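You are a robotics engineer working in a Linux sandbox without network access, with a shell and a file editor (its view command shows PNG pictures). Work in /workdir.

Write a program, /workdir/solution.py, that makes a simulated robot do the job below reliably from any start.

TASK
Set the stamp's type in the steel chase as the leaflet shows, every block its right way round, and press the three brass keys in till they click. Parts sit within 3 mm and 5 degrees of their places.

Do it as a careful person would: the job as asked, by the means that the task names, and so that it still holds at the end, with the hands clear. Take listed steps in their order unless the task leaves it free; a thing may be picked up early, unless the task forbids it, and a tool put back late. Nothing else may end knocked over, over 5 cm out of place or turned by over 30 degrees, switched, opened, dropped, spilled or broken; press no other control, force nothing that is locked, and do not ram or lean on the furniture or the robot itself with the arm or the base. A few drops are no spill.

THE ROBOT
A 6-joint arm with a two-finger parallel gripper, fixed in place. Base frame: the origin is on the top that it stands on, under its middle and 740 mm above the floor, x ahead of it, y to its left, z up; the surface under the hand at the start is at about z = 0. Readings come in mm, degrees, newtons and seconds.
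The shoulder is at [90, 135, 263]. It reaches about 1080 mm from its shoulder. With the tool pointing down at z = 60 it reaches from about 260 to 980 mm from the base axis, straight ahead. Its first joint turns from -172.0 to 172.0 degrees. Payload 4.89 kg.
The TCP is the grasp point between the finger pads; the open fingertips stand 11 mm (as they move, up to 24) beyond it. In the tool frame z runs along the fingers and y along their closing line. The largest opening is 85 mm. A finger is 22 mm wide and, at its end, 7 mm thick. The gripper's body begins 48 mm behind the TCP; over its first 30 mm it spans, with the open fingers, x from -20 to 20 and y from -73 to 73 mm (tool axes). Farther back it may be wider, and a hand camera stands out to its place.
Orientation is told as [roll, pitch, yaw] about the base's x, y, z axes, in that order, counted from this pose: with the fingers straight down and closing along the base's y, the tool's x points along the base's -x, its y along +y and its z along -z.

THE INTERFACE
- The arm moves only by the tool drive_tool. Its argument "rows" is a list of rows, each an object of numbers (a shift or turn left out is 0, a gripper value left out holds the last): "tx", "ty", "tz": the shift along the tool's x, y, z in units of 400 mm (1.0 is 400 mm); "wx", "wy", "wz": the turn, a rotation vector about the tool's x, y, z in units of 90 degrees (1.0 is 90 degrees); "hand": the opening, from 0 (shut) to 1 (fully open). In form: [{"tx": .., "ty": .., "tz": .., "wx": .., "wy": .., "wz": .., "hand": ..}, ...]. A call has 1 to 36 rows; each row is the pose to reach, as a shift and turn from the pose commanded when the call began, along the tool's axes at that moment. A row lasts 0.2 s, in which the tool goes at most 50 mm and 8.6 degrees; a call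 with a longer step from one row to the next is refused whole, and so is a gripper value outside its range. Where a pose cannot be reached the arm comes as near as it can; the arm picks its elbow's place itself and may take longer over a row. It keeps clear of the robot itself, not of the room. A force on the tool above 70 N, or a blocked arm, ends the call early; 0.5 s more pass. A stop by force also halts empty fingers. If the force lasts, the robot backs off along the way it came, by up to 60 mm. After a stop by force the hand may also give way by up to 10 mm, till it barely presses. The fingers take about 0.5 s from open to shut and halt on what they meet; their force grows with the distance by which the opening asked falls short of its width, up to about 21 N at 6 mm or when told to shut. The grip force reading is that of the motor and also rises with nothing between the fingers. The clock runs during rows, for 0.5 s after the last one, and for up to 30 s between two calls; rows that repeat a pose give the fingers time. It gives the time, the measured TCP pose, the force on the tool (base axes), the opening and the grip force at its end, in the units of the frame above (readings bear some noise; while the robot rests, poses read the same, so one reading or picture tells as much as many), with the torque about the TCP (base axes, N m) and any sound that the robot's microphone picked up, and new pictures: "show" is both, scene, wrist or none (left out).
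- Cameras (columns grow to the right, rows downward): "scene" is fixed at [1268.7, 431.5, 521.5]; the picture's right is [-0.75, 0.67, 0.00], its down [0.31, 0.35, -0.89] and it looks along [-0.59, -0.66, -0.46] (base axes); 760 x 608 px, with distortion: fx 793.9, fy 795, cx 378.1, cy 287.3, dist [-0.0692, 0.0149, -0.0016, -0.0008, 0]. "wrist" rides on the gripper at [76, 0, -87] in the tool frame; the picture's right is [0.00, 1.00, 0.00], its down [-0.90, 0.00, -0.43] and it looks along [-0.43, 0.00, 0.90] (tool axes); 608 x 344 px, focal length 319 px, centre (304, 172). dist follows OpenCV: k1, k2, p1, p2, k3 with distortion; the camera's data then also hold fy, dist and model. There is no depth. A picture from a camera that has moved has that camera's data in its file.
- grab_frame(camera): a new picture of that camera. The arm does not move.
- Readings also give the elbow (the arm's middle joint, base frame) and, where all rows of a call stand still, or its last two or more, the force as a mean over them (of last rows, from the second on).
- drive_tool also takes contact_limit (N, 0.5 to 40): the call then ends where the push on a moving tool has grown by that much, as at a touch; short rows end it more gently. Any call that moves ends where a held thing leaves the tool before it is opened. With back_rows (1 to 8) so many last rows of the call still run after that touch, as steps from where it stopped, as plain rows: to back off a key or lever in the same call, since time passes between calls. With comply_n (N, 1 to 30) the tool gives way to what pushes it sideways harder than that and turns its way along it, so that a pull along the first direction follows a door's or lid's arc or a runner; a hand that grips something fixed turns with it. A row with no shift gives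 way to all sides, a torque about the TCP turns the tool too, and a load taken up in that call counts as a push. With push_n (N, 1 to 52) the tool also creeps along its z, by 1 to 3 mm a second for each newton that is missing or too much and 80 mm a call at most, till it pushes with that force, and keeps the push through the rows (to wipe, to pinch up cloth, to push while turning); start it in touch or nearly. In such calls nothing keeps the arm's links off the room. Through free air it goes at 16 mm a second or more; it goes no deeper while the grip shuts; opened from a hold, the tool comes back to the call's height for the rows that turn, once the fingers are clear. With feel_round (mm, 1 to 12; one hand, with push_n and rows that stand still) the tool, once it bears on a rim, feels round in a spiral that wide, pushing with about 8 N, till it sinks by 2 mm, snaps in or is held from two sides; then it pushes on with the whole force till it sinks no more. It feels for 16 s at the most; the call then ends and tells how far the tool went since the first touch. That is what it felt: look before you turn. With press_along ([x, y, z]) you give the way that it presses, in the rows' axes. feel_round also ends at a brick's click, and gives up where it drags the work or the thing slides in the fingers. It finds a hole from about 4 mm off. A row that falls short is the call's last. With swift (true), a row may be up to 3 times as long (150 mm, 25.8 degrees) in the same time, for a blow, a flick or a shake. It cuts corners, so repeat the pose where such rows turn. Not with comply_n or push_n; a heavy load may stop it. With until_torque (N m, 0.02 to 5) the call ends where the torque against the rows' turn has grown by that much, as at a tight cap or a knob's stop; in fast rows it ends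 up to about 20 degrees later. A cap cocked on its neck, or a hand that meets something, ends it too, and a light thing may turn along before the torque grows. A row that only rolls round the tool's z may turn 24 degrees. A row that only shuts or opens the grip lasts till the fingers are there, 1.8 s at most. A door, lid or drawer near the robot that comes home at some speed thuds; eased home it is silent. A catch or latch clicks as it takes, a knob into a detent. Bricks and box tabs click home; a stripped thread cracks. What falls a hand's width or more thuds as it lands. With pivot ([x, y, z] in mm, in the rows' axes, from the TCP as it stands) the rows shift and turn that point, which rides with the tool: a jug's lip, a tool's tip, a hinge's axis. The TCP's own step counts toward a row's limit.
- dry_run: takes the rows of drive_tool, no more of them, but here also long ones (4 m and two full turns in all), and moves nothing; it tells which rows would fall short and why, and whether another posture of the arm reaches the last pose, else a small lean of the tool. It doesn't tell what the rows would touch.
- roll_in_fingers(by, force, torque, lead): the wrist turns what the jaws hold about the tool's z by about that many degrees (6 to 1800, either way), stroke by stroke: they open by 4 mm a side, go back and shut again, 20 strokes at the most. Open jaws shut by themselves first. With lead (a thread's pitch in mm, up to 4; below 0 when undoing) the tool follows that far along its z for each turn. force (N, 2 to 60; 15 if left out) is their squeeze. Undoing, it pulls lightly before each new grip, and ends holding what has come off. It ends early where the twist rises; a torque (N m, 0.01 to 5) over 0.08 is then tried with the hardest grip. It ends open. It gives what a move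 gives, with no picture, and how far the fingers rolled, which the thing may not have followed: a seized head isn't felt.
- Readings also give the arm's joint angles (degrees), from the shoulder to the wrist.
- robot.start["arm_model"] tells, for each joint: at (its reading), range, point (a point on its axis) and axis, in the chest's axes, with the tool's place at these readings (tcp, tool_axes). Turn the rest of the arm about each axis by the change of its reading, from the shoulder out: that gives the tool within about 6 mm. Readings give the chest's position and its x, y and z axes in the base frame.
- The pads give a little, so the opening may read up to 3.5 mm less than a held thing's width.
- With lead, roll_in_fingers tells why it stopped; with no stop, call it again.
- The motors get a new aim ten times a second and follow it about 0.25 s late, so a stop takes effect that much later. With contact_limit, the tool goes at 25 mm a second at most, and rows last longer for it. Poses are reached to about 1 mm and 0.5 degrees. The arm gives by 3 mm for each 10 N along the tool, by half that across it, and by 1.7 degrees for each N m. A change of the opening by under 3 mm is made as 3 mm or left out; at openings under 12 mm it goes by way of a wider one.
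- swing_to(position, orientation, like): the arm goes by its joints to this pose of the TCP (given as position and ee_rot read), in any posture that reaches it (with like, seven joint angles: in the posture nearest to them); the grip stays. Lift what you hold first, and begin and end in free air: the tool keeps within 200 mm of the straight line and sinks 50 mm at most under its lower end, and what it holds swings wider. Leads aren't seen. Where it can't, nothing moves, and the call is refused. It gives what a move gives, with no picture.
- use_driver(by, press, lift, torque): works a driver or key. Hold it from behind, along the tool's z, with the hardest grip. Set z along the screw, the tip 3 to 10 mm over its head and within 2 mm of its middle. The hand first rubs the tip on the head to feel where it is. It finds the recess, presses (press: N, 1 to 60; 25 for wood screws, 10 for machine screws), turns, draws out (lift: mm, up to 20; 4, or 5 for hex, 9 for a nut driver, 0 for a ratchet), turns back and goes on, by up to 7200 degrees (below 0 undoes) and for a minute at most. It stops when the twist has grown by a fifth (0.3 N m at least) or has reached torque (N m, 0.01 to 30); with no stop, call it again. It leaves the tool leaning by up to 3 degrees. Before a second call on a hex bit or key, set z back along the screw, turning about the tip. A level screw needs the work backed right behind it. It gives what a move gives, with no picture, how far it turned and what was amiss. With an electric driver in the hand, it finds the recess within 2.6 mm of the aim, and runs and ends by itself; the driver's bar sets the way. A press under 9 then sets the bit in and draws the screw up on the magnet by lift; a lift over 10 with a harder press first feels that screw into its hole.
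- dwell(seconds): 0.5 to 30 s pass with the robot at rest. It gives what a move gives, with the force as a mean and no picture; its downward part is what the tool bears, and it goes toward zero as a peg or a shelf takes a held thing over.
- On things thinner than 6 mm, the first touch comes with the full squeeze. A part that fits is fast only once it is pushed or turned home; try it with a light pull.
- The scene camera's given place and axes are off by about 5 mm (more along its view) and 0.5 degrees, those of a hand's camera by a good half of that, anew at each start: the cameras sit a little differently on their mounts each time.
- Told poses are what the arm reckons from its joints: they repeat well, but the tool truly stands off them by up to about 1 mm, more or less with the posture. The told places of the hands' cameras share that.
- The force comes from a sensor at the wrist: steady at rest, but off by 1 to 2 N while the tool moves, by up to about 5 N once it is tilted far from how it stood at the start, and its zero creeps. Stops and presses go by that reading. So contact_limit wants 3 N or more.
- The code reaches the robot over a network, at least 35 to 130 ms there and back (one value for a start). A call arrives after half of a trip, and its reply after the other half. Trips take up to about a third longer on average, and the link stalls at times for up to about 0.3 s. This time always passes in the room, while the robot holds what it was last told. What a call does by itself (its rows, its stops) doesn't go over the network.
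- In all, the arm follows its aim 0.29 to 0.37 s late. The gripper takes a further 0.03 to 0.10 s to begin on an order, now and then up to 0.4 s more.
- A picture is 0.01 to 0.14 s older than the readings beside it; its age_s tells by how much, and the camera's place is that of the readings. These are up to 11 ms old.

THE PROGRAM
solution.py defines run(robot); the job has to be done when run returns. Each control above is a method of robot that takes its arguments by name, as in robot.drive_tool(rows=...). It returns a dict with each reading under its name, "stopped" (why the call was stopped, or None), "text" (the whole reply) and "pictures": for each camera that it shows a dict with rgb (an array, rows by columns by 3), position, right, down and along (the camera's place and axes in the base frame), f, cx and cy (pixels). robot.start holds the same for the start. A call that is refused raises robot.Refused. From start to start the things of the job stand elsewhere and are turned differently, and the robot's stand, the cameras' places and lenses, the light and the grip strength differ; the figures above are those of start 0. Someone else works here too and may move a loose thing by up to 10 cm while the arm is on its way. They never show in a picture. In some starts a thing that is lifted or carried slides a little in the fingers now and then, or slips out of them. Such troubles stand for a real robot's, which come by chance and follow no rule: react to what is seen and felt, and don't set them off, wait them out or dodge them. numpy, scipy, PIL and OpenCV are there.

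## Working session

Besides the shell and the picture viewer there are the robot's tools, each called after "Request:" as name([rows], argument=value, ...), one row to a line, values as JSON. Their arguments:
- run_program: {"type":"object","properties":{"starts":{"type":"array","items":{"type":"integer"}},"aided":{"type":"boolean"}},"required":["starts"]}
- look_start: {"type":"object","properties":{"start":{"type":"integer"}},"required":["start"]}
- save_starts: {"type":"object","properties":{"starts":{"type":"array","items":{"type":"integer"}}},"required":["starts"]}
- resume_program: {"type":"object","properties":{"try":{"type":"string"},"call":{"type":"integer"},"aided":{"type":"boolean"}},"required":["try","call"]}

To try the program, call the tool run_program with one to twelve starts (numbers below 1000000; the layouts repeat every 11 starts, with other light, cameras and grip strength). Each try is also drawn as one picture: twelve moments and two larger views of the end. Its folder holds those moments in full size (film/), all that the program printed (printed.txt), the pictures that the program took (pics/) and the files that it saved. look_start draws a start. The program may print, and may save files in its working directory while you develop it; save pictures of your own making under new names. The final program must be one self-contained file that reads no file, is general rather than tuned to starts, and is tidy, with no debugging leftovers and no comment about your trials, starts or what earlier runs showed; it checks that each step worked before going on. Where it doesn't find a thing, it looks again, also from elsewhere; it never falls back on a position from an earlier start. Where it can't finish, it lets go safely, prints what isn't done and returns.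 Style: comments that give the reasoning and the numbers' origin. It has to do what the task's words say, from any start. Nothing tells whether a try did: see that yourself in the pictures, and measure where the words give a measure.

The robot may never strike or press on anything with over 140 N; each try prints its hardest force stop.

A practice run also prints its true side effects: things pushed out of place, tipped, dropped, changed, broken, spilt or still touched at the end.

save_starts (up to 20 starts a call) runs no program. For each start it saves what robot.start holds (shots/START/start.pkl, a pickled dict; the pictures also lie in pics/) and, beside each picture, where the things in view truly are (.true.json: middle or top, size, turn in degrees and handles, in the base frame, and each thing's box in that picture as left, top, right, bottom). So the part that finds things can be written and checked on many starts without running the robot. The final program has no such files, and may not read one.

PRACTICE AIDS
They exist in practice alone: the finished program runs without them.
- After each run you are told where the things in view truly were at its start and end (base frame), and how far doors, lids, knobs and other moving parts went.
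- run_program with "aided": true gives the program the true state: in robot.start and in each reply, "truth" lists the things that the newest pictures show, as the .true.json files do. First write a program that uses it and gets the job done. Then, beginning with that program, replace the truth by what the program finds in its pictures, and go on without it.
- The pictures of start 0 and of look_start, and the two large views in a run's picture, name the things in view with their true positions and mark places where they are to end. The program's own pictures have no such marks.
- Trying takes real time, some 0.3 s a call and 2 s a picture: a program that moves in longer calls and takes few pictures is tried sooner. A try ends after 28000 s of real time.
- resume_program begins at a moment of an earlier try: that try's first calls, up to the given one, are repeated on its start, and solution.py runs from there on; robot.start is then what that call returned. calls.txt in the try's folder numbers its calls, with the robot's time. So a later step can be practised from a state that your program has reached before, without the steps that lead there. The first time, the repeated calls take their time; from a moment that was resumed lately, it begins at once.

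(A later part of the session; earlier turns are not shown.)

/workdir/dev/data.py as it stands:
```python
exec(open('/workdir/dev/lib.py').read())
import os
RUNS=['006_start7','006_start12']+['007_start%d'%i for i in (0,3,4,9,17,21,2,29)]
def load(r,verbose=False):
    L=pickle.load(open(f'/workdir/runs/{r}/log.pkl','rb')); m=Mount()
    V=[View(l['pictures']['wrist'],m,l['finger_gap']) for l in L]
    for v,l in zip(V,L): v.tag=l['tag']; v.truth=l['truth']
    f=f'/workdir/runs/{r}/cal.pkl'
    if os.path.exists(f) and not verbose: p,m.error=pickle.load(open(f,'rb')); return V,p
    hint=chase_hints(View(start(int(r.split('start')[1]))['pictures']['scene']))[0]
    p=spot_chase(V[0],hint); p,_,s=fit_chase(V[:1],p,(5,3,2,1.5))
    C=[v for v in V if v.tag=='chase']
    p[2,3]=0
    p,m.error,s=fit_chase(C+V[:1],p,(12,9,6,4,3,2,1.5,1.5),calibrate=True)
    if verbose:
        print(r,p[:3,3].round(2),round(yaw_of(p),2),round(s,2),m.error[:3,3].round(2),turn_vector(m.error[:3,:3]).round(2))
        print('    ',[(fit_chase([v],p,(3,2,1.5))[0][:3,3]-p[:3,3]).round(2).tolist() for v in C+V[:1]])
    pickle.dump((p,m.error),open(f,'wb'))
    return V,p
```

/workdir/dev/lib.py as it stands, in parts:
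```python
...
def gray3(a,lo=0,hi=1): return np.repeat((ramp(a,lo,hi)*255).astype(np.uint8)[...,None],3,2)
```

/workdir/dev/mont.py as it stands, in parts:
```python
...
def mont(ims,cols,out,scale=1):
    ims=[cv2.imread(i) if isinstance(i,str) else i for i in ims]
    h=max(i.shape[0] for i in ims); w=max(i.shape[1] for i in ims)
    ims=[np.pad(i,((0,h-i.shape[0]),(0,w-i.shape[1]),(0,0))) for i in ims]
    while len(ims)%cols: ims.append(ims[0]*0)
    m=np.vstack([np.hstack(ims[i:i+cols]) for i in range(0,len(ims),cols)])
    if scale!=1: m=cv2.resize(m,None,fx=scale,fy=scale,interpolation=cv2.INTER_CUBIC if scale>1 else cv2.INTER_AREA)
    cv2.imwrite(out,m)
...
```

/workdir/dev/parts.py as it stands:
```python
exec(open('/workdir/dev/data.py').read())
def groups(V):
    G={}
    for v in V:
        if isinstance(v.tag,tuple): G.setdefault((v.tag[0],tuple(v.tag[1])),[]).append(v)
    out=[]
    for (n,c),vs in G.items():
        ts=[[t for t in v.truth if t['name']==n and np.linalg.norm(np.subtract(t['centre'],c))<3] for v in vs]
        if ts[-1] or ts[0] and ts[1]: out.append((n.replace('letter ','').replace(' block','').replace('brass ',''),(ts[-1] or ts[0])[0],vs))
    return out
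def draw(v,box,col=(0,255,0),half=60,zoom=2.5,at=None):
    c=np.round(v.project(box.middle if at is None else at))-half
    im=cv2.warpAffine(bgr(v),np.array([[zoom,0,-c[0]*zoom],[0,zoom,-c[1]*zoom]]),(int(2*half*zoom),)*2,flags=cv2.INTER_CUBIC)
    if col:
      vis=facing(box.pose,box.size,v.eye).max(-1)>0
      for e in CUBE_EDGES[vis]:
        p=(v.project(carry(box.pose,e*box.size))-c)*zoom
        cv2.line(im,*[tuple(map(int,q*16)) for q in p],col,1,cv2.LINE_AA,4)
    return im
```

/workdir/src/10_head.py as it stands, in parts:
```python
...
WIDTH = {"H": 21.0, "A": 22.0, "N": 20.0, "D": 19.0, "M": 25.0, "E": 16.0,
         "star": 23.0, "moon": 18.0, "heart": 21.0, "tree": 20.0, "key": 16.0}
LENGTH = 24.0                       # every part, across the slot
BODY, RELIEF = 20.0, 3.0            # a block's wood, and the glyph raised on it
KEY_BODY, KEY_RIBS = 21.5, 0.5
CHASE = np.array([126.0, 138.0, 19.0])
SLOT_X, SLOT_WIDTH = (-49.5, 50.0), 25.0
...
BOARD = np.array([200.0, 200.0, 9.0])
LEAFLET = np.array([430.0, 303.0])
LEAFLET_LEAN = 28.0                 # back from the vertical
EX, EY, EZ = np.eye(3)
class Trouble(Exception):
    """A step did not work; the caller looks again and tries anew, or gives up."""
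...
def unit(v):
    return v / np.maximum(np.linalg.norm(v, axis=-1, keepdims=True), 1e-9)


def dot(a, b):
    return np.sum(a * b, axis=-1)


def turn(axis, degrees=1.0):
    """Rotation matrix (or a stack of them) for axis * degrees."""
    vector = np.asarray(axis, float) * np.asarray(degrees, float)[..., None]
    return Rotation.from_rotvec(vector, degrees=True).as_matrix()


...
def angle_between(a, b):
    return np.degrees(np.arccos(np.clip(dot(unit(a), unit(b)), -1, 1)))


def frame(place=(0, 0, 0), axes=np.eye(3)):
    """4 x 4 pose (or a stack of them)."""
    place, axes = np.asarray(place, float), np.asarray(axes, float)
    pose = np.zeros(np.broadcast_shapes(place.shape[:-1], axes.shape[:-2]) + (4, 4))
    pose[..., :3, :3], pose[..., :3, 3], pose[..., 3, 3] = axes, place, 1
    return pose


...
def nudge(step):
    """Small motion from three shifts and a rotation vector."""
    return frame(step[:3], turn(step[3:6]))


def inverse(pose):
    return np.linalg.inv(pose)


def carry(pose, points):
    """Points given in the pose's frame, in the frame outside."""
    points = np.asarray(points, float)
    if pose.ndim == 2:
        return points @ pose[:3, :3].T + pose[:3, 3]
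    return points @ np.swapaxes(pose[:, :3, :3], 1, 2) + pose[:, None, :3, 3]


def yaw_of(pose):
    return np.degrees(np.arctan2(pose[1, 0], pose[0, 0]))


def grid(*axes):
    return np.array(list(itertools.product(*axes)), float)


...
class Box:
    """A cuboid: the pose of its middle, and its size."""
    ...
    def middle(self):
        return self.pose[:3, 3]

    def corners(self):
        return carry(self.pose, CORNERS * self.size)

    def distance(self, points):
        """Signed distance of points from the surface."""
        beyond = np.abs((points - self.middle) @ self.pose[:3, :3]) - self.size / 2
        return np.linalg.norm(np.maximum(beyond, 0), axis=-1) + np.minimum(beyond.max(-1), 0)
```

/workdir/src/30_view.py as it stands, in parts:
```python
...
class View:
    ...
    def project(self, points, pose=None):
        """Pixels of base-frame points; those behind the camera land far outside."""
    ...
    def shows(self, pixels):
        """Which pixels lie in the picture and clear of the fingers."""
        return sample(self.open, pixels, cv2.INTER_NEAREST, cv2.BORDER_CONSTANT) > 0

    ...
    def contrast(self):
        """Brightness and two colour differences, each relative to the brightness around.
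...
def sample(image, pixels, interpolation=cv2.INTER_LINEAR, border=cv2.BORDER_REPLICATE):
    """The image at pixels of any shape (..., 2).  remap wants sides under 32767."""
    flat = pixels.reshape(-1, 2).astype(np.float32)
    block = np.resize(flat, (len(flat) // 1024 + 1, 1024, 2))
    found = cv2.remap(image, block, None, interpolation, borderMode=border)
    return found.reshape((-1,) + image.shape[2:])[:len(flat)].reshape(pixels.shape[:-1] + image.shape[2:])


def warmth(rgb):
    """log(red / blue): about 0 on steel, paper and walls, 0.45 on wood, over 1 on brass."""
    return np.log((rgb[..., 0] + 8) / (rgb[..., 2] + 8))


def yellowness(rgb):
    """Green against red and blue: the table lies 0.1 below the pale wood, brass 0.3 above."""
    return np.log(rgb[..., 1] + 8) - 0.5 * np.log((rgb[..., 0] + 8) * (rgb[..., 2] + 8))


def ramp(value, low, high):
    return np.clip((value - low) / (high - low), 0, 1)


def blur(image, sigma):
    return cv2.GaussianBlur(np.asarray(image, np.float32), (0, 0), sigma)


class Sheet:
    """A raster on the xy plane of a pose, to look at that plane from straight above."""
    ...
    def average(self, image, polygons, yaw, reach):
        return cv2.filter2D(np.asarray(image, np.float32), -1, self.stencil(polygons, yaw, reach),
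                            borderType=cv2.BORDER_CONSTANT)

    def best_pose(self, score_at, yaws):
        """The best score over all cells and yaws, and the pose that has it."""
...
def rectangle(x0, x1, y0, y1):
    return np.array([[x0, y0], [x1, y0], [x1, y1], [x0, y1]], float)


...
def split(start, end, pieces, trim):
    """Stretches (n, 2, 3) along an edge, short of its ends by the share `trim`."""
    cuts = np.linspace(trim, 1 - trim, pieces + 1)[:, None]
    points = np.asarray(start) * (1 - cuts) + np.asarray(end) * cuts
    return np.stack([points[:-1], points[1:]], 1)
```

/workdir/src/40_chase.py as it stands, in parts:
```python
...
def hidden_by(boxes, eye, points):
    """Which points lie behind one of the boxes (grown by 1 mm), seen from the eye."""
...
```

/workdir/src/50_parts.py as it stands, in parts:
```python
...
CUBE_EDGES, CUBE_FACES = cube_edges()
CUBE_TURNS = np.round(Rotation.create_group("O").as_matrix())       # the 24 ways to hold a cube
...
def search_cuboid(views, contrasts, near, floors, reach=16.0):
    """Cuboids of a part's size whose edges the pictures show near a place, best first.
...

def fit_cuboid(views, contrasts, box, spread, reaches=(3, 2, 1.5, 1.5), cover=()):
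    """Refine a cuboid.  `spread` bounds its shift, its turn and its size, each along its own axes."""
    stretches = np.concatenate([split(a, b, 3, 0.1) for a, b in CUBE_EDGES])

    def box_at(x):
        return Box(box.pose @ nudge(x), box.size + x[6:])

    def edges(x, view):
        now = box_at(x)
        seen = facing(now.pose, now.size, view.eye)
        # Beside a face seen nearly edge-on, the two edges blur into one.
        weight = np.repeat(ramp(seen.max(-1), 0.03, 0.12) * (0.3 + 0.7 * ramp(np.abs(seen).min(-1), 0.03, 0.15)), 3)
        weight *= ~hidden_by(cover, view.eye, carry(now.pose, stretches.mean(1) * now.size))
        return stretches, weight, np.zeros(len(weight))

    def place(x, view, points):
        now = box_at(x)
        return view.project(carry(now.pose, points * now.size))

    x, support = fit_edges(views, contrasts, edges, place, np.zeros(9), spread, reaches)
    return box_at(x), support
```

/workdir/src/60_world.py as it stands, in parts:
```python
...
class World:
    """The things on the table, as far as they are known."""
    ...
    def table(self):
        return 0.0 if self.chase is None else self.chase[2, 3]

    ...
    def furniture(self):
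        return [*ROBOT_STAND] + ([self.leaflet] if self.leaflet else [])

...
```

View /workdir/v/a.png

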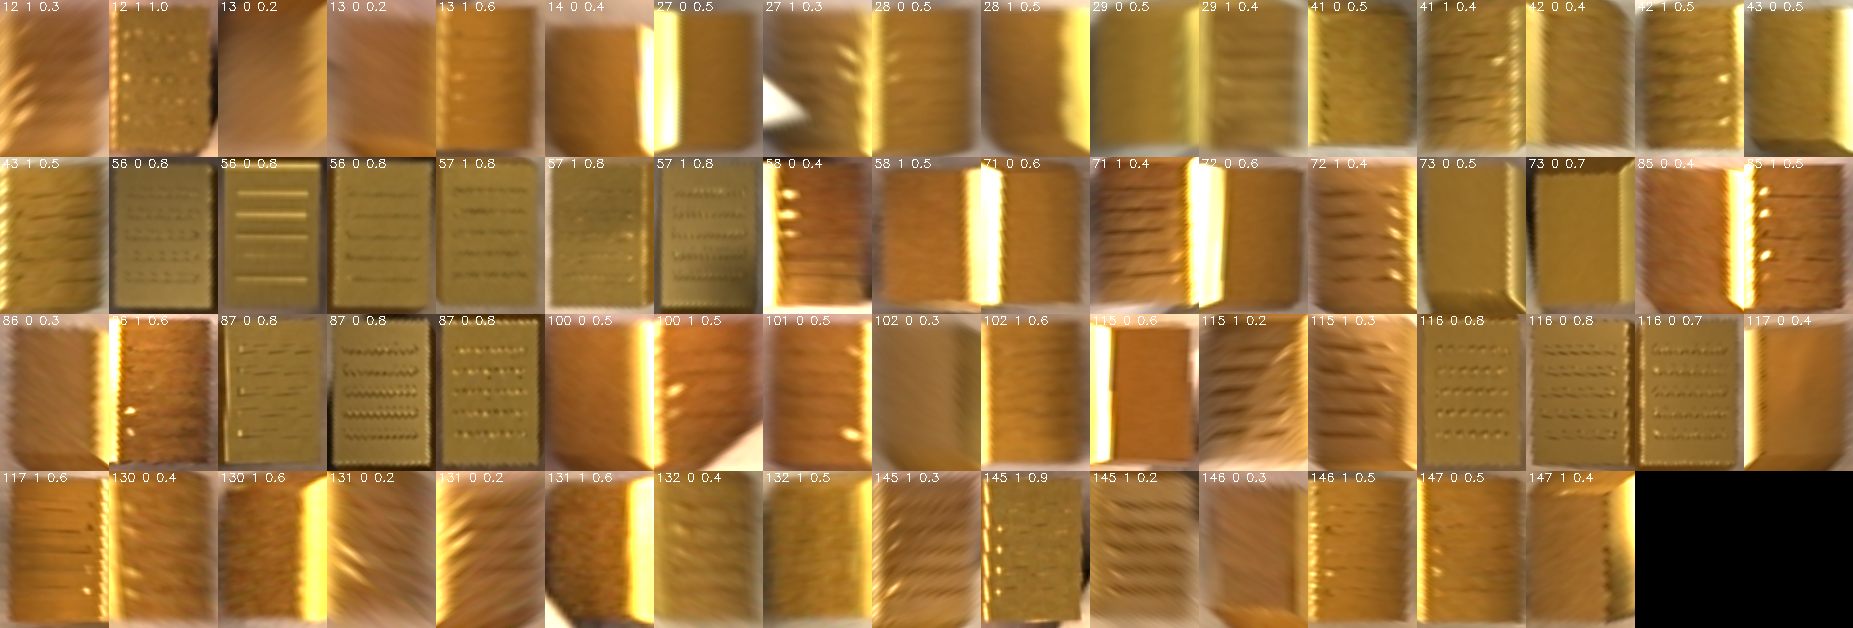

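```bash
cd /workdir && python3 - <<'E'
s=open('src/10_head.py').read()
s=s.replace('''BODY, RELIEF = 20.0, 3.0            # a block's wood, and the glyph raised on it
KEY_BODY, KEY_RIBS = 21.5, 0.5
''','''BODY, RELIEF = 21.0, 2.0            # a block's wood, and the glyph raised on it
KEY_BODY, KEY_RIBS = 21.7, 0.3
RIB_PITCH = 3.6                     # five ribs across a key's top
''')
open('src/10_head.py','w').write(s)
s=open('src/50_parts.py').read()
s=s.replace('''def fit_cuboid(views, contrasts, box, spread, reaches=(3, 2, 1.5, 1.5), cover=()):
    """Refine a cuboid.  `spread` bounds its shift, its turn and its size, each along its own axes."""
    stretches = np.concatenate([split(a, b, 3, 0.1) for a, b in CUBE_EDGES])

    def box_at(x):
        return Box(box.pose @ nudge(x), box.size + x[6:])
''','''def fit_cuboid(views, contrasts, box, spread, reaches=(3, 2, 1.5, 1.5), cover=(), axes=np.eye(3)):
    """Refine a cuboid.  `spread` bounds its shift and turn, along `axes`, and its size.
    Gives the new Box and the share of its edges that the pictures bear out."""
    stretches = np.concatenate([split(a, b, 3, 0.1) for a, b in CUBE_EDGES])
    # Where the part's foot is known, its edges count little: they are chamfered.
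    trust = np.where(isinstance(box, Part) & (stretches[..., 2] == -0.5).all(1), 0.15, 1.0)
    pivot = frame(box.middle, axes)
    rest = inverse(pivot) @ box.pose

    def box_at(x):
        return Box(pivot @ nudge(x) @ rest, box.size + x[6:])
''')
s=s.replace("        return stretches, weight, np.zeros(len(weight))","        return stretches, weight * trust, np.zeros(len(weight))")
open('src/50_parts.py','w').write(s)
E
cat > src/55_faces.py <<'E'
# ---------------------------------------------------------------- a part's face
def with_mirror(half, axis=0):
    """A whole outline from one half of it."""
    half = np.array(half, float)
    return np.concatenate([half, half[::-1] * ((-1, 1), (1, -1))[axis]])


# Outlines (and holes) of the glyphs as they look from above in the chase, that is,
# mirrored.  They are traced from close pictures, in mm from the middle of the face.
GLYPHS = {
    "H": [with_mirror([(4.4, 1.7), (4.4, 9.2), (8.3, 9.2), (8.3, -9.2), (4.4, -9.2), (4.4, -1.7)])],
    "A": [with_mirror([(2.1, 9.2), (8.4, -9.2), (4.3, -9.2), (3.2, -6.1)]), with_mirror([(0, 2), (1.9, -3)])],
    "N": [np.array([(-7.8, -9.2), (-7.8, 9.2), (-3.9, 9.2), (-3.9, -2.2), (3.7, 9.2),
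                    (7.8, 9.2), (7.8, -9.2), (3.9, -9.2), (3.9, 2.2), (-3.7, -9.2)])],
    "D": [with_mirror([(7.3, 9.2), (0.5, 9.2), (-3.5, 7.8), (-6.3, 4.3), (-7.2, 0)], 1),
          with_mirror([(3.4, 5.8), (0.3, 5.6), (-2.4, 3.2), (-3.4, 0)], 1)],
    "M": [with_mirror([(0, 1.2), (5.8, 9.2), (10.3, 9.2), (10.3, -9.2), (6.5, -9.2), (6.5, 3), (0, -6.2)])],
    "E": [with_mirror([(5.6, 9.2), (-5.6, 9.2), (-5.6, 5.8), (1.9, 5.8), (1.9, 1.7), (-4.7, 1.7)], 1)],
    "star": [with_mirror([(0, 9.5), (2.3, 3.1), (9, 2.9), (3.7, -1.3), (5.6, -7.7), (0, -3.9)])],
    "moon": [with_mirror([(7, 0), (6.3, 3.3), (4, 6.3), (0.5, 8.1), (-3, 8.1), (-6.2, 6.6),
                          (-2.7, 5.8), (0.3, 3.5), (1.6, 0)], 1)],
    "heart": [with_mirror([(0, 4.8), (1.6, 6.7), (4.2, 7.4), (7.2, 6), (8.2, 3), (7, -0.2), (3, -3.8), (0, -7.4)])],
    "tree": [with_mirror([(0, 9.2), (5.3, 0.8), (3, 0.8), (7.8, -6.2), (1.7, -6.2), (1.7, -9.2)])],
}
# A glyph's colour against its wood, as the logarithm of the ratio in red, green and blue.
INK = {"star": (0.05, -0.45, -0.8), "moon": (-1.0, -0.5, 0.15), "heart": (-0.1, -0.9, -0.7),
       "tree": (-0.85, -0.15, -0.35)}
LETTER_INK = (-1.1, -1.0, -0.7)
ALIKE_TURNED = ("H", "N", "key")    # the same after half a turn
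FACE_CELL = 0.25


def glyph_mask(outlines):
    mask = np.zeros((161, 161), np.uint8)
    cv2.fillPoly(mask, [np.round((o / FACE_CELL + 80) * 16).astype(np.int32) for o in outlines], 1, shift=4)
    return blur(mask, 0.4 / FACE_CELL)


GLYPH_MASKS = {kind: glyph_mask(outlines) for kind, outlines in GLYPHS.items()}


def size_of(kind):
    return np.array([WIDTH[kind], LENGTH, KEY_BODY if kind == "key" else BODY])


class Part(Box):
    """A block or key: the Box of its body, with z out of its face.  While `sure` is
    false, the face has not been read, and kind and axes are only the likeliest ones."""

    def __init__(self, kind, pose, sure):
        super().__init__(pose, size_of(kind))
        self.kind, self.sure = kind, sure

    def hull(self):
        raised = KEY_RIBS if self.kind == "key" else RELIEF
        return Box(self.pose @ frame((0, 0, raised / 2)), self.size + raised * EZ)

    @property
    def upright(self):
        return self.pose[2, 2] > np.cos(np.radians(6))


def face_points(view, box, half, cover):
    """Log colours on a raster over the box's +z face; the eye in that face's frame;
    which points are in sight; and how much the picture is worth, by the face's size in it."""
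    face = box.pose @ frame((0, 0, box.size[2] / 2))
    sheet = Sheet(face, *half, 0.4)
    rgb, seen = view.colours(sheet.points)
    seen &= ~hidden_by(cover, view.eye, sheet.points)
    eye = carry(inverse(face), view.eye)
    worth = ramp(unit(eye)[2], 0.12, 0.8) * seen.mean() ** 2 * min(1.5, 160 / np.linalg.norm(eye))
    return np.log(rgb + 8), sheet.local[..., :2], eye, seen, worth


def glyph_matches(view, box, cover):
    """For each glyph, the share of the pattern on the box's +z face that it explains."""
    colours, points, eye, seen, worth = face_points(view, box, box.size[:2] / 2 - 1.2, cover)
    if worth < 0.02:
        return np.zeros(len(GLYPHS)), 0.0
    colours, points = colours[seen], points[seen]
    # Shading across the face is taken out, as a plane, from picture and model alike.
    plane = np.linalg.qr(np.c_[points, np.ones(len(points))])[0]
    colours = colours - plane @ (plane.T @ colours)
    # The raised glyph hides the wood behind it: follow the line of sight through its height.
    sight = np.stack([points + (eye[:2] - points) * height / eye[2] for height in np.linspace(0.3, RELIEF, 3)])
    matches = []
    for kind, mask in GLYPH_MASKS.items():
        model = sample(mask, sight / FACE_CELL + 80).max(0)
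        model = np.outer(model - plane @ (plane.T @ model), INK.get(kind, LETTER_INK))
        gain = np.clip(np.sum(model * colours) / (np.sum(model ** 2) + 1e-6), 0.25, 1.5)
        explained = np.sum(colours ** 2) - np.sum((colours - gain * model) ** 2)
        matches.append(max(explained, 0) / (np.sum(colours ** 2) + colours.size * 0.03 ** 2))
    return np.array(matches), worth


def rib_match(view, box, cover):
    """The share of the pattern on the box's +z face that repeats at the ribs' pitch.
    Ribs show as dark or bright lines or as rows of glints, so both the brightness
    and its unrest are tried."""
    colours, points, _, seen, worth = face_points(view, box, (4.8, 9.0), cover)
    if worth < 0.02 or not seen.all():
        return np.zeros(1), 0.0
    light = colours[..., :2].mean(-1)
    light -= ndimage.gaussian_filter1d(light, 2.2 / 0.4, axis=0)
    wave = np.exp(2j * np.pi * points[:, 0, 1] / RIB_PITCH)
    shares = []
    for pattern in (light, np.abs(light - np.median(light, axis=0))):
        profile = pattern.mean(1) - pattern.mean()
        power = sum(2 * abs(np.mean(profile * wave ** n)) ** 2 for n in (1, 2))
        shares.append(power / (profile.var() + 0.004 ** 2))
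    return np.array([max(shares)]), worth


def is_brass(views, box):
    """By this measure wood stays under 0.25 in any light, and brass over 0.45."""
    inside = carry(box.pose, grid(*[np.linspace(-6, 6, 5)] * 3))
    rgb = np.concatenate([colours[seen] for colours, seen in (view.colours(inside) for view in views)])
    return len(rgb) > 0 and np.median(yellowness(rgb) + 0.3 * warmth(rgb)) > 0.35


def read_part(views, box, cover):
    """The Part that a cuboid is: every kind is tried on every face, each way round,
    for its pattern and its size.  A face that no picture shows is given a middling
    match, so that it wins if all the others are blank."""
    kinds, match = (["key"], rib_match) if is_brass(views, box) else (list(GLYPHS), glyph_matches)
    ranking = []
    for way in CUBE_TURNS:
        turned = Box(box.pose @ frame(axes=way), np.abs(way.T) @ box.size)
        matches, worths = map(np.array, zip(*[match(view, turned, cover) for view in views]))
        likeness = (worths @ matches + 0.1 * 0.3) / (worths.sum() + 0.1)
        # Sizes are measured to about 0.6 mm across and 1.2 mm in height.
        error = 0.6 + 0.6 * np.abs(turned.pose[2, :3])
        for kind, like in zip(kinds, likeness):
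            misfit = np.sum(np.minimum(((turned.size - size_of(kind)) / error) ** 2, 25))
            ranking.append((like - 0.025 * misfit, like, misfit, kind, turned.pose))
    ranking.sort(key=lambda entry: -entry[0])
    score, like, misfit, kind, pose = ranking[0]
    rival = next(entry[0] for entry in ranking[1:] if not (
        entry[3] == kind and kind in ALIKE_TURNED and np.allclose(np.abs(entry[4]), np.abs(pose))
        and dot(entry[4][:3, 2], pose[:3, 2]) > 0))
    part = Part(kind, pose, like > 0.5 and score - rival > 0.08)
    part.stats = (like, misfit, score - rival)
    return part


def rest_on(box, floors):
    """A cuboid that lies flat, set level and drawn down to the floor under it:
    its lower edges are lost in shade or chamfer.  None if it leans."""
    up = np.argmax(np.abs(box.pose[2, :3]))
    axis = box.pose[:3, up] * np.sign(box.pose[2, up])
    top, bottom = box.middle[2] + box.size[up] / 2, box.middle[2] - box.size[up] / 2
    floor = min(floors, key=lambda level: abs(bottom - 1 - level) + 10 * (top - level < 14.5))
    if angle_between(axis, EZ) > 7 or abs(bottom - 1 - floor) > 6:
        return None
    size = box.size.copy()
    size[up] = top - floor
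    axes = turn(unit(np.cross(axis, EZ)), angle_between(axis, EZ)) @ box.pose[:3, :3]
    return Box(frame((*box.middle[:2], (top + floor) / 2), axes), size)


def measure_part(views, near, floors, cover, reach=16.0):
    """The Part near a place, and the share of its edges that the newest picture bears out."""
    contrasts = [view.contrast() for view in views]
    fits = [fit_cuboid(views, contrasts, box, [3, 3, 3, 6, 6, 6, 3, 3, 3], cover=cover)
            for _, box in search_cuboid(views, contrasts, near, floors, reach)[:4]]
    box = max(fits, key=lambda fit: fit[1])[0]
    flat = rest_on(box, floors)
    part = read_part(views, flat or box, cover)
    tilt = 1e-3 if flat else 5
    box, support = fit_cuboid(views, contrasts, part, [2, 2, 1, tilt, tilt, 5] + [1e-3] * 3, (2, 1.5, 1.5), cover)
    part.pose = box.pose
    part.each = [fit_cuboid([v], [c], part, [0.3] * 6 + [1e-3] * 3, (1.5,), cover)[1] for v, c in zip(views, contrasts)]
    return part, support


E
cat > /tmp/a.py <<'E'
exec(open('/workdir/dev/parts.py').read())
np.set_printoptions(suppress=True,precision=2,linewidth=200)
rng=np.random.default_rng(1); ims=[]; out=[]; good=[]
for r in RUNS:
    V,p=load(r); cb=Box(p@frame((0,0,9.5)),CHASE)
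    for n,t,vs in groups(V):
        near=np.array(t['centre'])+np.r_[rng.uniform(-9,9,2),0]
        P,s=measure_part(vs,near,[p[2,3]+(9 if t['foot_top_z'][0]>7 else 0)],[cb])
        T=t.get('tilt',0); tilt=np.degrees(np.arccos(P.pose[2,2])); dy=(yaw_of(P.pose)-t['yaw']+180)%360-180
        if P.kind in ALIKE_TURNED: dy=(dy+90)%180-90
        e=P.hull().middle-t['centre']
        if T or P.kind.lower()!=n or not P.sure or abs(dy)>1.5 or s<.65 or n=='key':
            print(r[4:],f'{n:5s} T{T:3d} -> {P.kind:5s} {int(P.sure)} T{tilt:3.0f} dy{dy:4.0f}',e.round(1),np.array(P.stats),'%.2f'%s,np.array(P.each))
        else: good.append([*e,dy,*P.stats,s,min(P.each)])
print(len(good),np.min(good,0),np.mean(good,0),np.max(good,0),sep='\n')
E
python3 /tmp/a.py
```

```text
start7 n     T 90 -> star  0 T 90 dy 164 [ 1.9 -3.   2.5] [0.3  7.04 0.  ] 0.60 [0.62]
start7 d     T  0 -> D     1 T  0 dy   1 [ 0.4  0.1 -1.1] [0.75 0.32 0.42] 0.63 [0.63 0.65 0.71]
start7 moon  T 90 -> moon  1 T 90 dy   1 [ 0.5  0.4 -0.2] [0.66 1.   0.58] 0.70 [0.65 0.7  0.83]
start7 heart T 90 -> heart 0 T 91 dy-179 [0.7 0.4 2.1] [ 0.34 25.21  0.04] 0.44 [0.48 0.38 0.42]
start7 key   T 48 -> key   0 T 49 dy   1 [ 0.2 -0.2  0.3] [0.46 0.44 0.16] 0.85 [0.86 0.84 0.87]
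start7 key   T 90 -> key   0 T 90 dy -77 [-0.1  0.  -0.6] [0.39 0.13 0.27] 0.83 [0.88 0.86 0.87]
start7 key   T 90 -> key   0 T 90 dy  16 [0.9 0.4 2.1] [ 0.3  11.66  0.14] 0.82 [0.84 0.87]
start12 h     T 90 -> H     0 T 90 dy   0 [ 0.4 -0.5  0.7] [0.47 0.27 0.19] 0.82 [0.83 0.82 0.86]
start12 n     T  0 -> N     1 T  0 dy   1 [ 0.2 -0.4 -0. ] [0.72 1.28 0.4 ] 0.65 [0.74 0.74 0.64]
start12 m     T  0 -> M     1 T  0 dy  -0 [ 0.2 -0.1 -0.2] [0.78 2.25 0.44] 0.62 [0.73 0.7  0.71]
start12 key   T 90 -> key   0 T 90 dy  24 [ 0.3 -0.7  0.5] [0.22 1.48 0.1 ] 0.75 [0.77 0.83 0.81]
start12 key   T 90 -> key   1 T 90 dy  14 [ 0.1 -0.4  0.3] [0.62 1.49 0.55] 0.77 [0.81 0.73 0.91]
start12 key   T 90 -> key   1 T 90 dy  17 [ 0.6 -0.   0.3] [0.58 1.32 0.41] 0.80 [0.77 0.83 0.84]
start0 key   T 90 -> key   1 T 90 dy   1 [-0.1  0.4  0.3] [0.72 1.46 0.45] 0.87 [0.89 0.83 0.93]
start0 key   T 90 -> key   1 T 90 dy  79 [-0.4  0.1  0.2] [0.59 2.87 0.48] 0.89 [0.89 0.95 0.92]
start0 key   T 90 -> key   1 T 90 dy   7 [-0.6  0.2  0.5] [0.7  1.97 0.58] 0.83 [0.89 0.85 0.95]
start3 n     T 90 -> N     0 T 90 dy   1 [ 0.  -0.4  0.2] [0.35 0.03 0.24] 0.79 [0.79 0.93 0.77]
start3 a     T 90 -> A     1 T 90 dy -78 [ 0.5 -0.3 -0.1] [0.7  0.14 0.39] 0.84 [0.79 0.89 0.88]
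start3 moon  T 90 -> moon  1 T 90 dy 178 [ 0.1 -0.2 -0.2] [0.63 0.24 0.49] 0.80 [0.73 0.89 0.87]
start3 key   T  0 -> key   1 T  0 dy  -1 [ 0.5 -0.7  0.2] [0.71 0.17 0.41] 0.86 [0.93 0.9  0.86]
start3 key   T  0 -> key   1 T  0 dy   0 [0.3 0.1 0.5] [0.59 0.55 0.29] 0.83 [0.82 0.85 0.9 ]
start3 key   T 90 -> key   0 T 90 dy   1 [-0.7 -0.2  0.2] [0.3  0.39 0.04] 0.86 [0.89 0.95 0.82]
start4 h     T 90 -> H     1 T 90 dy   0 [-0.2  0.4 -0.4] [0.63 0.64 0.33] 0.83 [0.89 0.93 0.83]
start4 m     T  0 -> M     1 T  0 dy   0 [-0.2  0.5 -1.4] [0.52 0.59 0.22] 0.51 [0.82 0.78 0.08]
start4 key   T 90 -> key   1 T 90 dy -49 [-0.4  0.1 -0.2] [0.81 2.73 0.71] 0.76 [0.9  0.89 0.87]
start4 key   T 90 -> key   1 T 90 dy  57 [-1.2  0.3 -0.3] [0.8  1.84 0.74] 0.85 [0.83 0.87 0.9 ]
start4 key   T118 -> key   0 T118 dy   0 [-1.   0.2 -0. ] [0.3  1.12 0.21] 0.86 [0.9  0.77 0.9 ]
start9 e     T 90 -> E     0 T 90 dy  32 [ 0.1 -0.6  0.7] [0.31 0.12 0.12] 0.80 [0.82 0.77 0.89]
start9 key   T 90 -> key   0 T 90 dy   8 [-0.2  0.   0.2] [0.46 0.09 0.37] 0.88 [0.9  0.85 0.95]
start9 key   T 90 -> key   0 T 90 dy  51 [-0.3 -0.4  0.3] [0.42 0.21 0.29] 0.85 [0.93 0.91 0.89]
start9 key   T  0 -> key   1 T  0 dy   0 [-0.2  0.   0.4] [0.67 0.16 0.37] 0.91 [0.93 0.93 0.91]
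start17 n     T 90 -> N     0 T 90 dy  84 [ 0.1  0.4 -0.3] [0.33 0.19 0.04] 0.75 [0.72 0.81 0.79]
start17 a     T 90 -> A     0 T 90 dy -95 [-0.2 -0.3 -0.1] [0.44 1.01 0.17] 0.69 [0.84 0.75 0.64]
start17 key   T 90 -> key   1 T 90 dy  10 [-0.7  0.5  0.1] [0.61 2.65 0.5 ] 0.74 [0.78 0.75 0.9 ]
start17 key   T 90 -> key   1 T 90 dy  55 [-0.2  0.8 -0.2] [0.64 2.93 0.34] 0.81 [0.86 0.93 0.8 ]
start17 key   T 90 -> key   0 T 90 dy -53 [ 0.3  0.5 -0.2] [0.37 0.61 0.23] 0.84 [0.87 0.94 0.84]
start21 d     T 90 -> D     0 T 90 dy  -0 [0.6 0.7 0.1] [0.41 0.32 0.18] 0.91 [0.88 0.9  0.96]
start21 a     T 90 -> A     1 T 90 dy  -0 [0.  0.5 0.2] [0.74 0.1  0.53] 0.81 [0.79 0.82 0.92]
start21 key   T 90 -> key   1 T 90 dy -73 [-0.7  0.6 -0.1] [0.78 0.75 0.64] 0.88 [0.93 0.93 0.88]
start21 key   T  0 -> key   1 T  0 dy  -0 [-0.1  0.7  0.2] [0.72 0.09 0.42] 0.90 [0.92 0.9  0.91]
start21 key   T 90 -> key   0 T 90 dy -65 [0.3 0.2 0.1] [0.27 0.22 0.19] 0.86 [0.86 0.92 0.9 ]
start2 a     T 90 -> A     0 T 90 dy-180 [ 0.  -0.5 -0. ] [0.3  0.28 0.  ] 0.79 [0.74 0.84 0.93]
start2 key   T 90 -> key   1 T 90 dy -13 [-0.3  0.3 -0.4] [0.66 2.92 0.51] 0.80 [0.82 0.83 0.84]
start2 key   T 90 -> key   1 T 90 dy -25 [-0.6 -0.1 -0.4] [0.59 1.57 0.4 ] 0.77 [0.79 0.81 0.85]
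start2 key   T 90 -> key   1 T 90 dy  58 [ 0.1 -0.1 -0.7] [0.8  0.9  0.62] 0.81 [0.83 0.82 0.83]
start29 n     T 90 -> N     1 T 90 dy  26 [ 0.6  0.5 -0.4] [0.5  0.21 0.22] 0.78 [0.7  0.93 0.83]
start29 moon  T 90 -> moon  1 T 90 dy   0 [ 0.8  0.2 -0.4] [0.65 0.16 0.59] 0.79 [0.77 0.73 0.88]
start29 heart T 90 -> heart 1 T 90 dy  -0 [ 0.5 -0.2 -0.2] [0.66 0.07 0.46] 0.85 [0.87 0.82 0.86]
start29 key   T 48 -> key   1 T 49 dy  -0 [ 0.5 -0.2  0.2] [0.67 0.84 0.37] 0.89 [0.91 0.84 0.93]
start29 key   T 90 -> key   0 T 90 dy  63 [ 0.1 -0.  -0.3] [0.33 0.07 0.22] 0.91 [0.92 0.91 0.93]
start29 key   T 90 -> key   0 T 90 dy  40 [ 0.8  0.2 -0.2] [0.31 3.21 0.16] 0.79 [0.83 0.93 0.89]
96
[-0.77 -0.88 -1.64 -1.14  0.59  0.    0.28  0.67  0.59]
[ 0.08  0.12 -0.56 -0.06  0.78  0.31  0.45  0.78  0.77]
[0.75 1.57 0.91 0.94 0.89 2.58 0.59 0.89 0.89]/tmp/a.py:9: RuntimeWarning: invalid value encountered in arccos
  T=t.get('tilt',0); tilt=np.degrees(np.arccos(P.pose[2,2])); dy=(yaw_of(P.pose)-t['yaw']+180)%360-180
```

```bash
cd /workdir
cat > src/70_survey.py <<'E'
# ---------------------------------------------------------------- mapping the table
def outside_distance(mask, cell):
    """Signed distance of each cell from a mask, in mm."""
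    return ((ndimage.distance_transform_edt(~mask) - ndimage.distance_transform_edt(mask)) * cell).astype(np.float32)


def mean_of(values, seen):
    return np.sum(values * seen, 0) / np.maximum(seen.sum(0), 1e-6)


def footprint(box, points, margin=0.0):
    """Which points lie over or under a level box."""
    return np.all(np.abs(carry(inverse(box.pose), points)[..., :2]) < box.size[:2] / 2 + margin, axis=-1)


def find_boards(sheet, rgb, seen, wood):
    """The two boards: pale squares of their size, with darker wood round them."""
    pale = mean_of(yellowness(rgb) + 0.12 * np.log(rgb.mean(-1) + 8), seen)
    low, high = np.percentile(pale[wood], (35, 93))
    pale = np.where(wood, ramp(blur(pale, 0.7), 0.7 * low + 0.3 * high, 0.3 * low + 0.7 * high), 0.3)
    half, boards = BOARD[0] / 2, []
    rim = [rectangle(-half, half, -half, half), rectangle(12 - half, half - 12, 12 - half, half - 12)]
    ring = [rectangle(-half, half, half + 2, half + 14) @ turn(EZ, side)[:2, :2] for side in range(0, 360, 90)]

    def score(yaw):
        return sheet.average(pale, rim[:1], yaw, 165) - sheet.average(pale, ring, yaw, 165)

    for _ in range(2):
        _, pose = sheet.best_pose(score, range(0, 90, 5))
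        best, pose = sheet.best_pose(score, yaw_of(inverse(sheet.pose) @ pose) + np.arange(-3, 4))
        if best > 0.35:
            boards.append(Box(pose @ frame((0, 0, -BOARD[2] / 2)), BOARD))
            pale[footprint(boards[-1], sheet.points, 3)] = 0.3
    return boards


def find_leaflet(sheet, paper, wood):
    """The leaflet by its foot, a line with paper behind it and wood before it and at its ends.
    It faces the chase.  The Box takes in its stand, and 15 mm at each end for doubt."""
    half = LEAFLET[0] / 2
    ends = [rectangle(half + 3, half + 25, 0, 30), rectangle(-half - 25, -half - 3, 0, 30)]

    def score(yaw):
        faces_chase = sheet.local @ turn(EZ, yaw)[:, 1] > CHASE[1] / 2
        return faces_chase * (sheet.average(paper, [rectangle(-half, half, 0, 30)], yaw, 250)
                              + sheet.average(wood, [rectangle(-half, half, -18, 0)], yaw, 250)
                              - 0.3 * sheet.average(paper, ends, yaw, 250))

    _, pose = sheet.best_pose(score, range(-40, 41, 4))
    best, pose = sheet.best_pose(score, yaw_of(inverse(sheet.pose) @ pose) + np.arange(-3, 3.1, 0.5))
    if best < 1.4:
        raise Trouble("the leaflet is not in sight")
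    return Box(pose @ frame(axes=turn(EX, -LEAFLET_LEAN)) @ frame((0, 72, LEAFLET[1] / 2)),
               (LEAFLET[0] + 30, 150, LEAFLET[1] + 14))


def map_table(world, views):
    """Boards, leaflet and clutter from pictures taken high above the table.  What stands
    up hides different ground in each, so a cell is free if any of them shows wood there."""
    sheet = Sheet(world.chase, 660, 480, 3.0)
    rgb, seen = map(np.array, zip(*[view.colours(sheet.points) for view in views]))
    warm = np.array([blur(warmth(colours), 0.7) for colours in rgb])
    on_chase = footprint(world.chase_box, sheet.points, -10)
    near = footprint(world.chase_box, sheet.points, 160) & ~on_chase
    grey, brown = np.median(warm[seen & on_chase]), np.median(warm[seen & near])
    wood = np.any(seen & (warm > (grey + brown) / 2), 0)
    tint = mean_of(yellowness(rgb), seen)
    paper = seen.any(0) & ~wood & (np.abs(tint - np.median(tint[on_chase])) < 0.12)
    world.leaflet = find_leaflet(sheet, paper, wood)
    top = Sheet(world.chase @ frame((0, 0, BOARD[2])), 660, 480, 3.0)
    world.boards = find_boards(top, *map(np.array, zip(*[view.colours(top.points) for view in views])), wood)
    # Chase and leaflet have their own Boxes; specks are glyphs, and holes are prints on a cloth.
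    clutter = ~wood & ~footprint(world.chase_box, sheet.points, 12)
    clutter = ndimage.binary_opening(clutter, np.ones((9, 9)), border_value=1)
    free = ndimage.binary_opening(~clutter, np.ones((11, 11))) | (world.leaflet.distance(sheet.points) < 6)
    world.sheet, world.room = sheet, outside_distance(~free, sheet.cell)


def corner_map(world, views):
    """A Sheet at the parts' mid height, and on it how densely the pictures show edges that
    run in more than one direction.  Grain, board edges and shadows run in one only."""
    sheet = Sheet(world.chase @ frame((0, 0, 16)), 600, 420, 2.0)
    total, weights = 0.0, 1e-3
    for view in views:
        pixels = view.project(sheet.points)
        seen = view.shows(pixels) & ~hidden_by(world.furniture(), view.eye, sheet.points)
        scale = view.data["f"] / np.linalg.norm(sheet.points - view.eye, axis=-1)
        patch = sample(view.contrast(), pixels)
        gx, gy = [ndimage.gaussian_filter(patch, (0.7, 0.7, 0), order=order) for order in ((0, 1, 0), (1, 0, 0))]
        xx, xy, yy = dot(gx, gx), dot(gx, gy), dot(gy, gy)
        gain = ndimage.binary_erosion(seen, iterations=3) / (xx + yy + 0.05 ** 2)
        xx, xy, yy = [blur(part * gain, 4.0) for part in (xx, xy, yy)]
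        weight = blur(seen, 5.0) ** 4 * np.minimum(scale, 1.5) ** 4
        total = total + weight * ((xx + yy) / 2 - np.hypot((xx - yy) / 2, xy))
        weights = weights + weight
    return sheet, total / weights


E
cat > /tmp/a.py <<'E'
exec(open('/workdir/dev/parts.py').read())
np.set_printoptions(suppress=True,precision=1,linewidth=200)
ims=[]
for r in RUNS:
    V,p=load(r); w=World(); w.chase=p
    S=[v for v in V if v.tag in('first','survey')]
    t0=time.time()
    try: map_table(w,S)
    except Trouble as e: print(r,e); continue
    t1=time.time(); sh,cm=corner_map(w,S)
    T={(t['name'],tuple(t['centre'])):t for v in S for t in v.truth}.values()
    print(r,'%.1f %.1f'%(t1-t0,time.time()-t1),[(np.round(b.middle-t['centre'],1),round((yaw_of(b.pose)-t['yaw']+45)%90-45,1)) for b in w.boards for t in T if 'board' in t['name'] and np.linalg.norm(b.middle-t['centre'])<50],len(w.boards))
    im=gray3(cm,0,0.25); room=sample(w.room,w.sheet.pixels(sh.points)); im[room<0,2]=np.maximum(im[room<0,2],70)
    for t in T:
        if 'board' not in t['name'] and 'chase' not in t['name']: cv2.circle(im,tuple(map(int,sh.pixels(np.array(t['centre'])))),11,(0,255,0),1)
    for b in w.boards+[w.leaflet]:
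        c=b.corners(); c=c[[0,2,6,4]] if b is not w.leaflet else c[[0,1,5,4]]
        cv2.polylines(im,[sh.pixels(c).astype(np.int32)],True,(255,200,0),1)
    ims.append(im[::-1])
mont(ims,3,'/workdir/v/a.png')
E
python3 /tmp/a.py
```

```text
006_start7 1.2 0.8 [(array([ 0.6,  1.9, -1. ]), np.float64(0.5))] 1
006_start12 1.1 0.9 [(array([ 0.4, -1.7, -0.6]), np.float64(-0.4)), (array([ 0.4,  1.3, -0.6]), np.float64(-0.4))] 2
007_start0 1.1 0.9 [(array([-0.2, -0.3, -0.1]), np.float64(-0.0)), (array([ 0.9, -1.1, -0.1]), np.float64(-1.0))] 2
007_start3 1.1 1.0 [(array([ 1.4,  0. , -0.8]), np.float64(0.9)), (array([-0.2, -0.1, -0.8]), np.float64(0.9))] 2
007_start4 1.1 0.9 [(array([-0.5,  0.2, -1. ]), np.float64(-0.0)), (array([-0.5,  0.2, -1. ]), np.float64(-0.0))] 2
007_start9 1.0 0.9 [(array([-0.3,  0.3, -0.5]), np.float64(1.4)), (array([ 0.2,  1. , -0.5]), np.float64(0.4))] 2
007_start17 1.0 0.9 [(array([-0.3, -1.2, -1.1]), np.float64(-0.4)), (array([-1.3, -4.2, -1.1]), np.float64(1.6))] 2
007_start21 1.0 0.8 [(array([-0.3,  1.3, -0.1]), np.float64(0.1)), (array([-1.6,  1.6, -0.1]), np.float64(1.1))] 2
007_start2 1.0 0.9 [(array([-1. , -0.7, -1.3]), np.float64(-0.3)), (array([-0.9, -0.4, -1.3]), np.float64(-0.3))] 2
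007_start29 1.0 0.8 [(array([ 0.3, -0.2, -1.1]), np.float64(-0.1)), (array([ 0.3, -0.7, -1.1]), np.float64(-2.1))] 2
```

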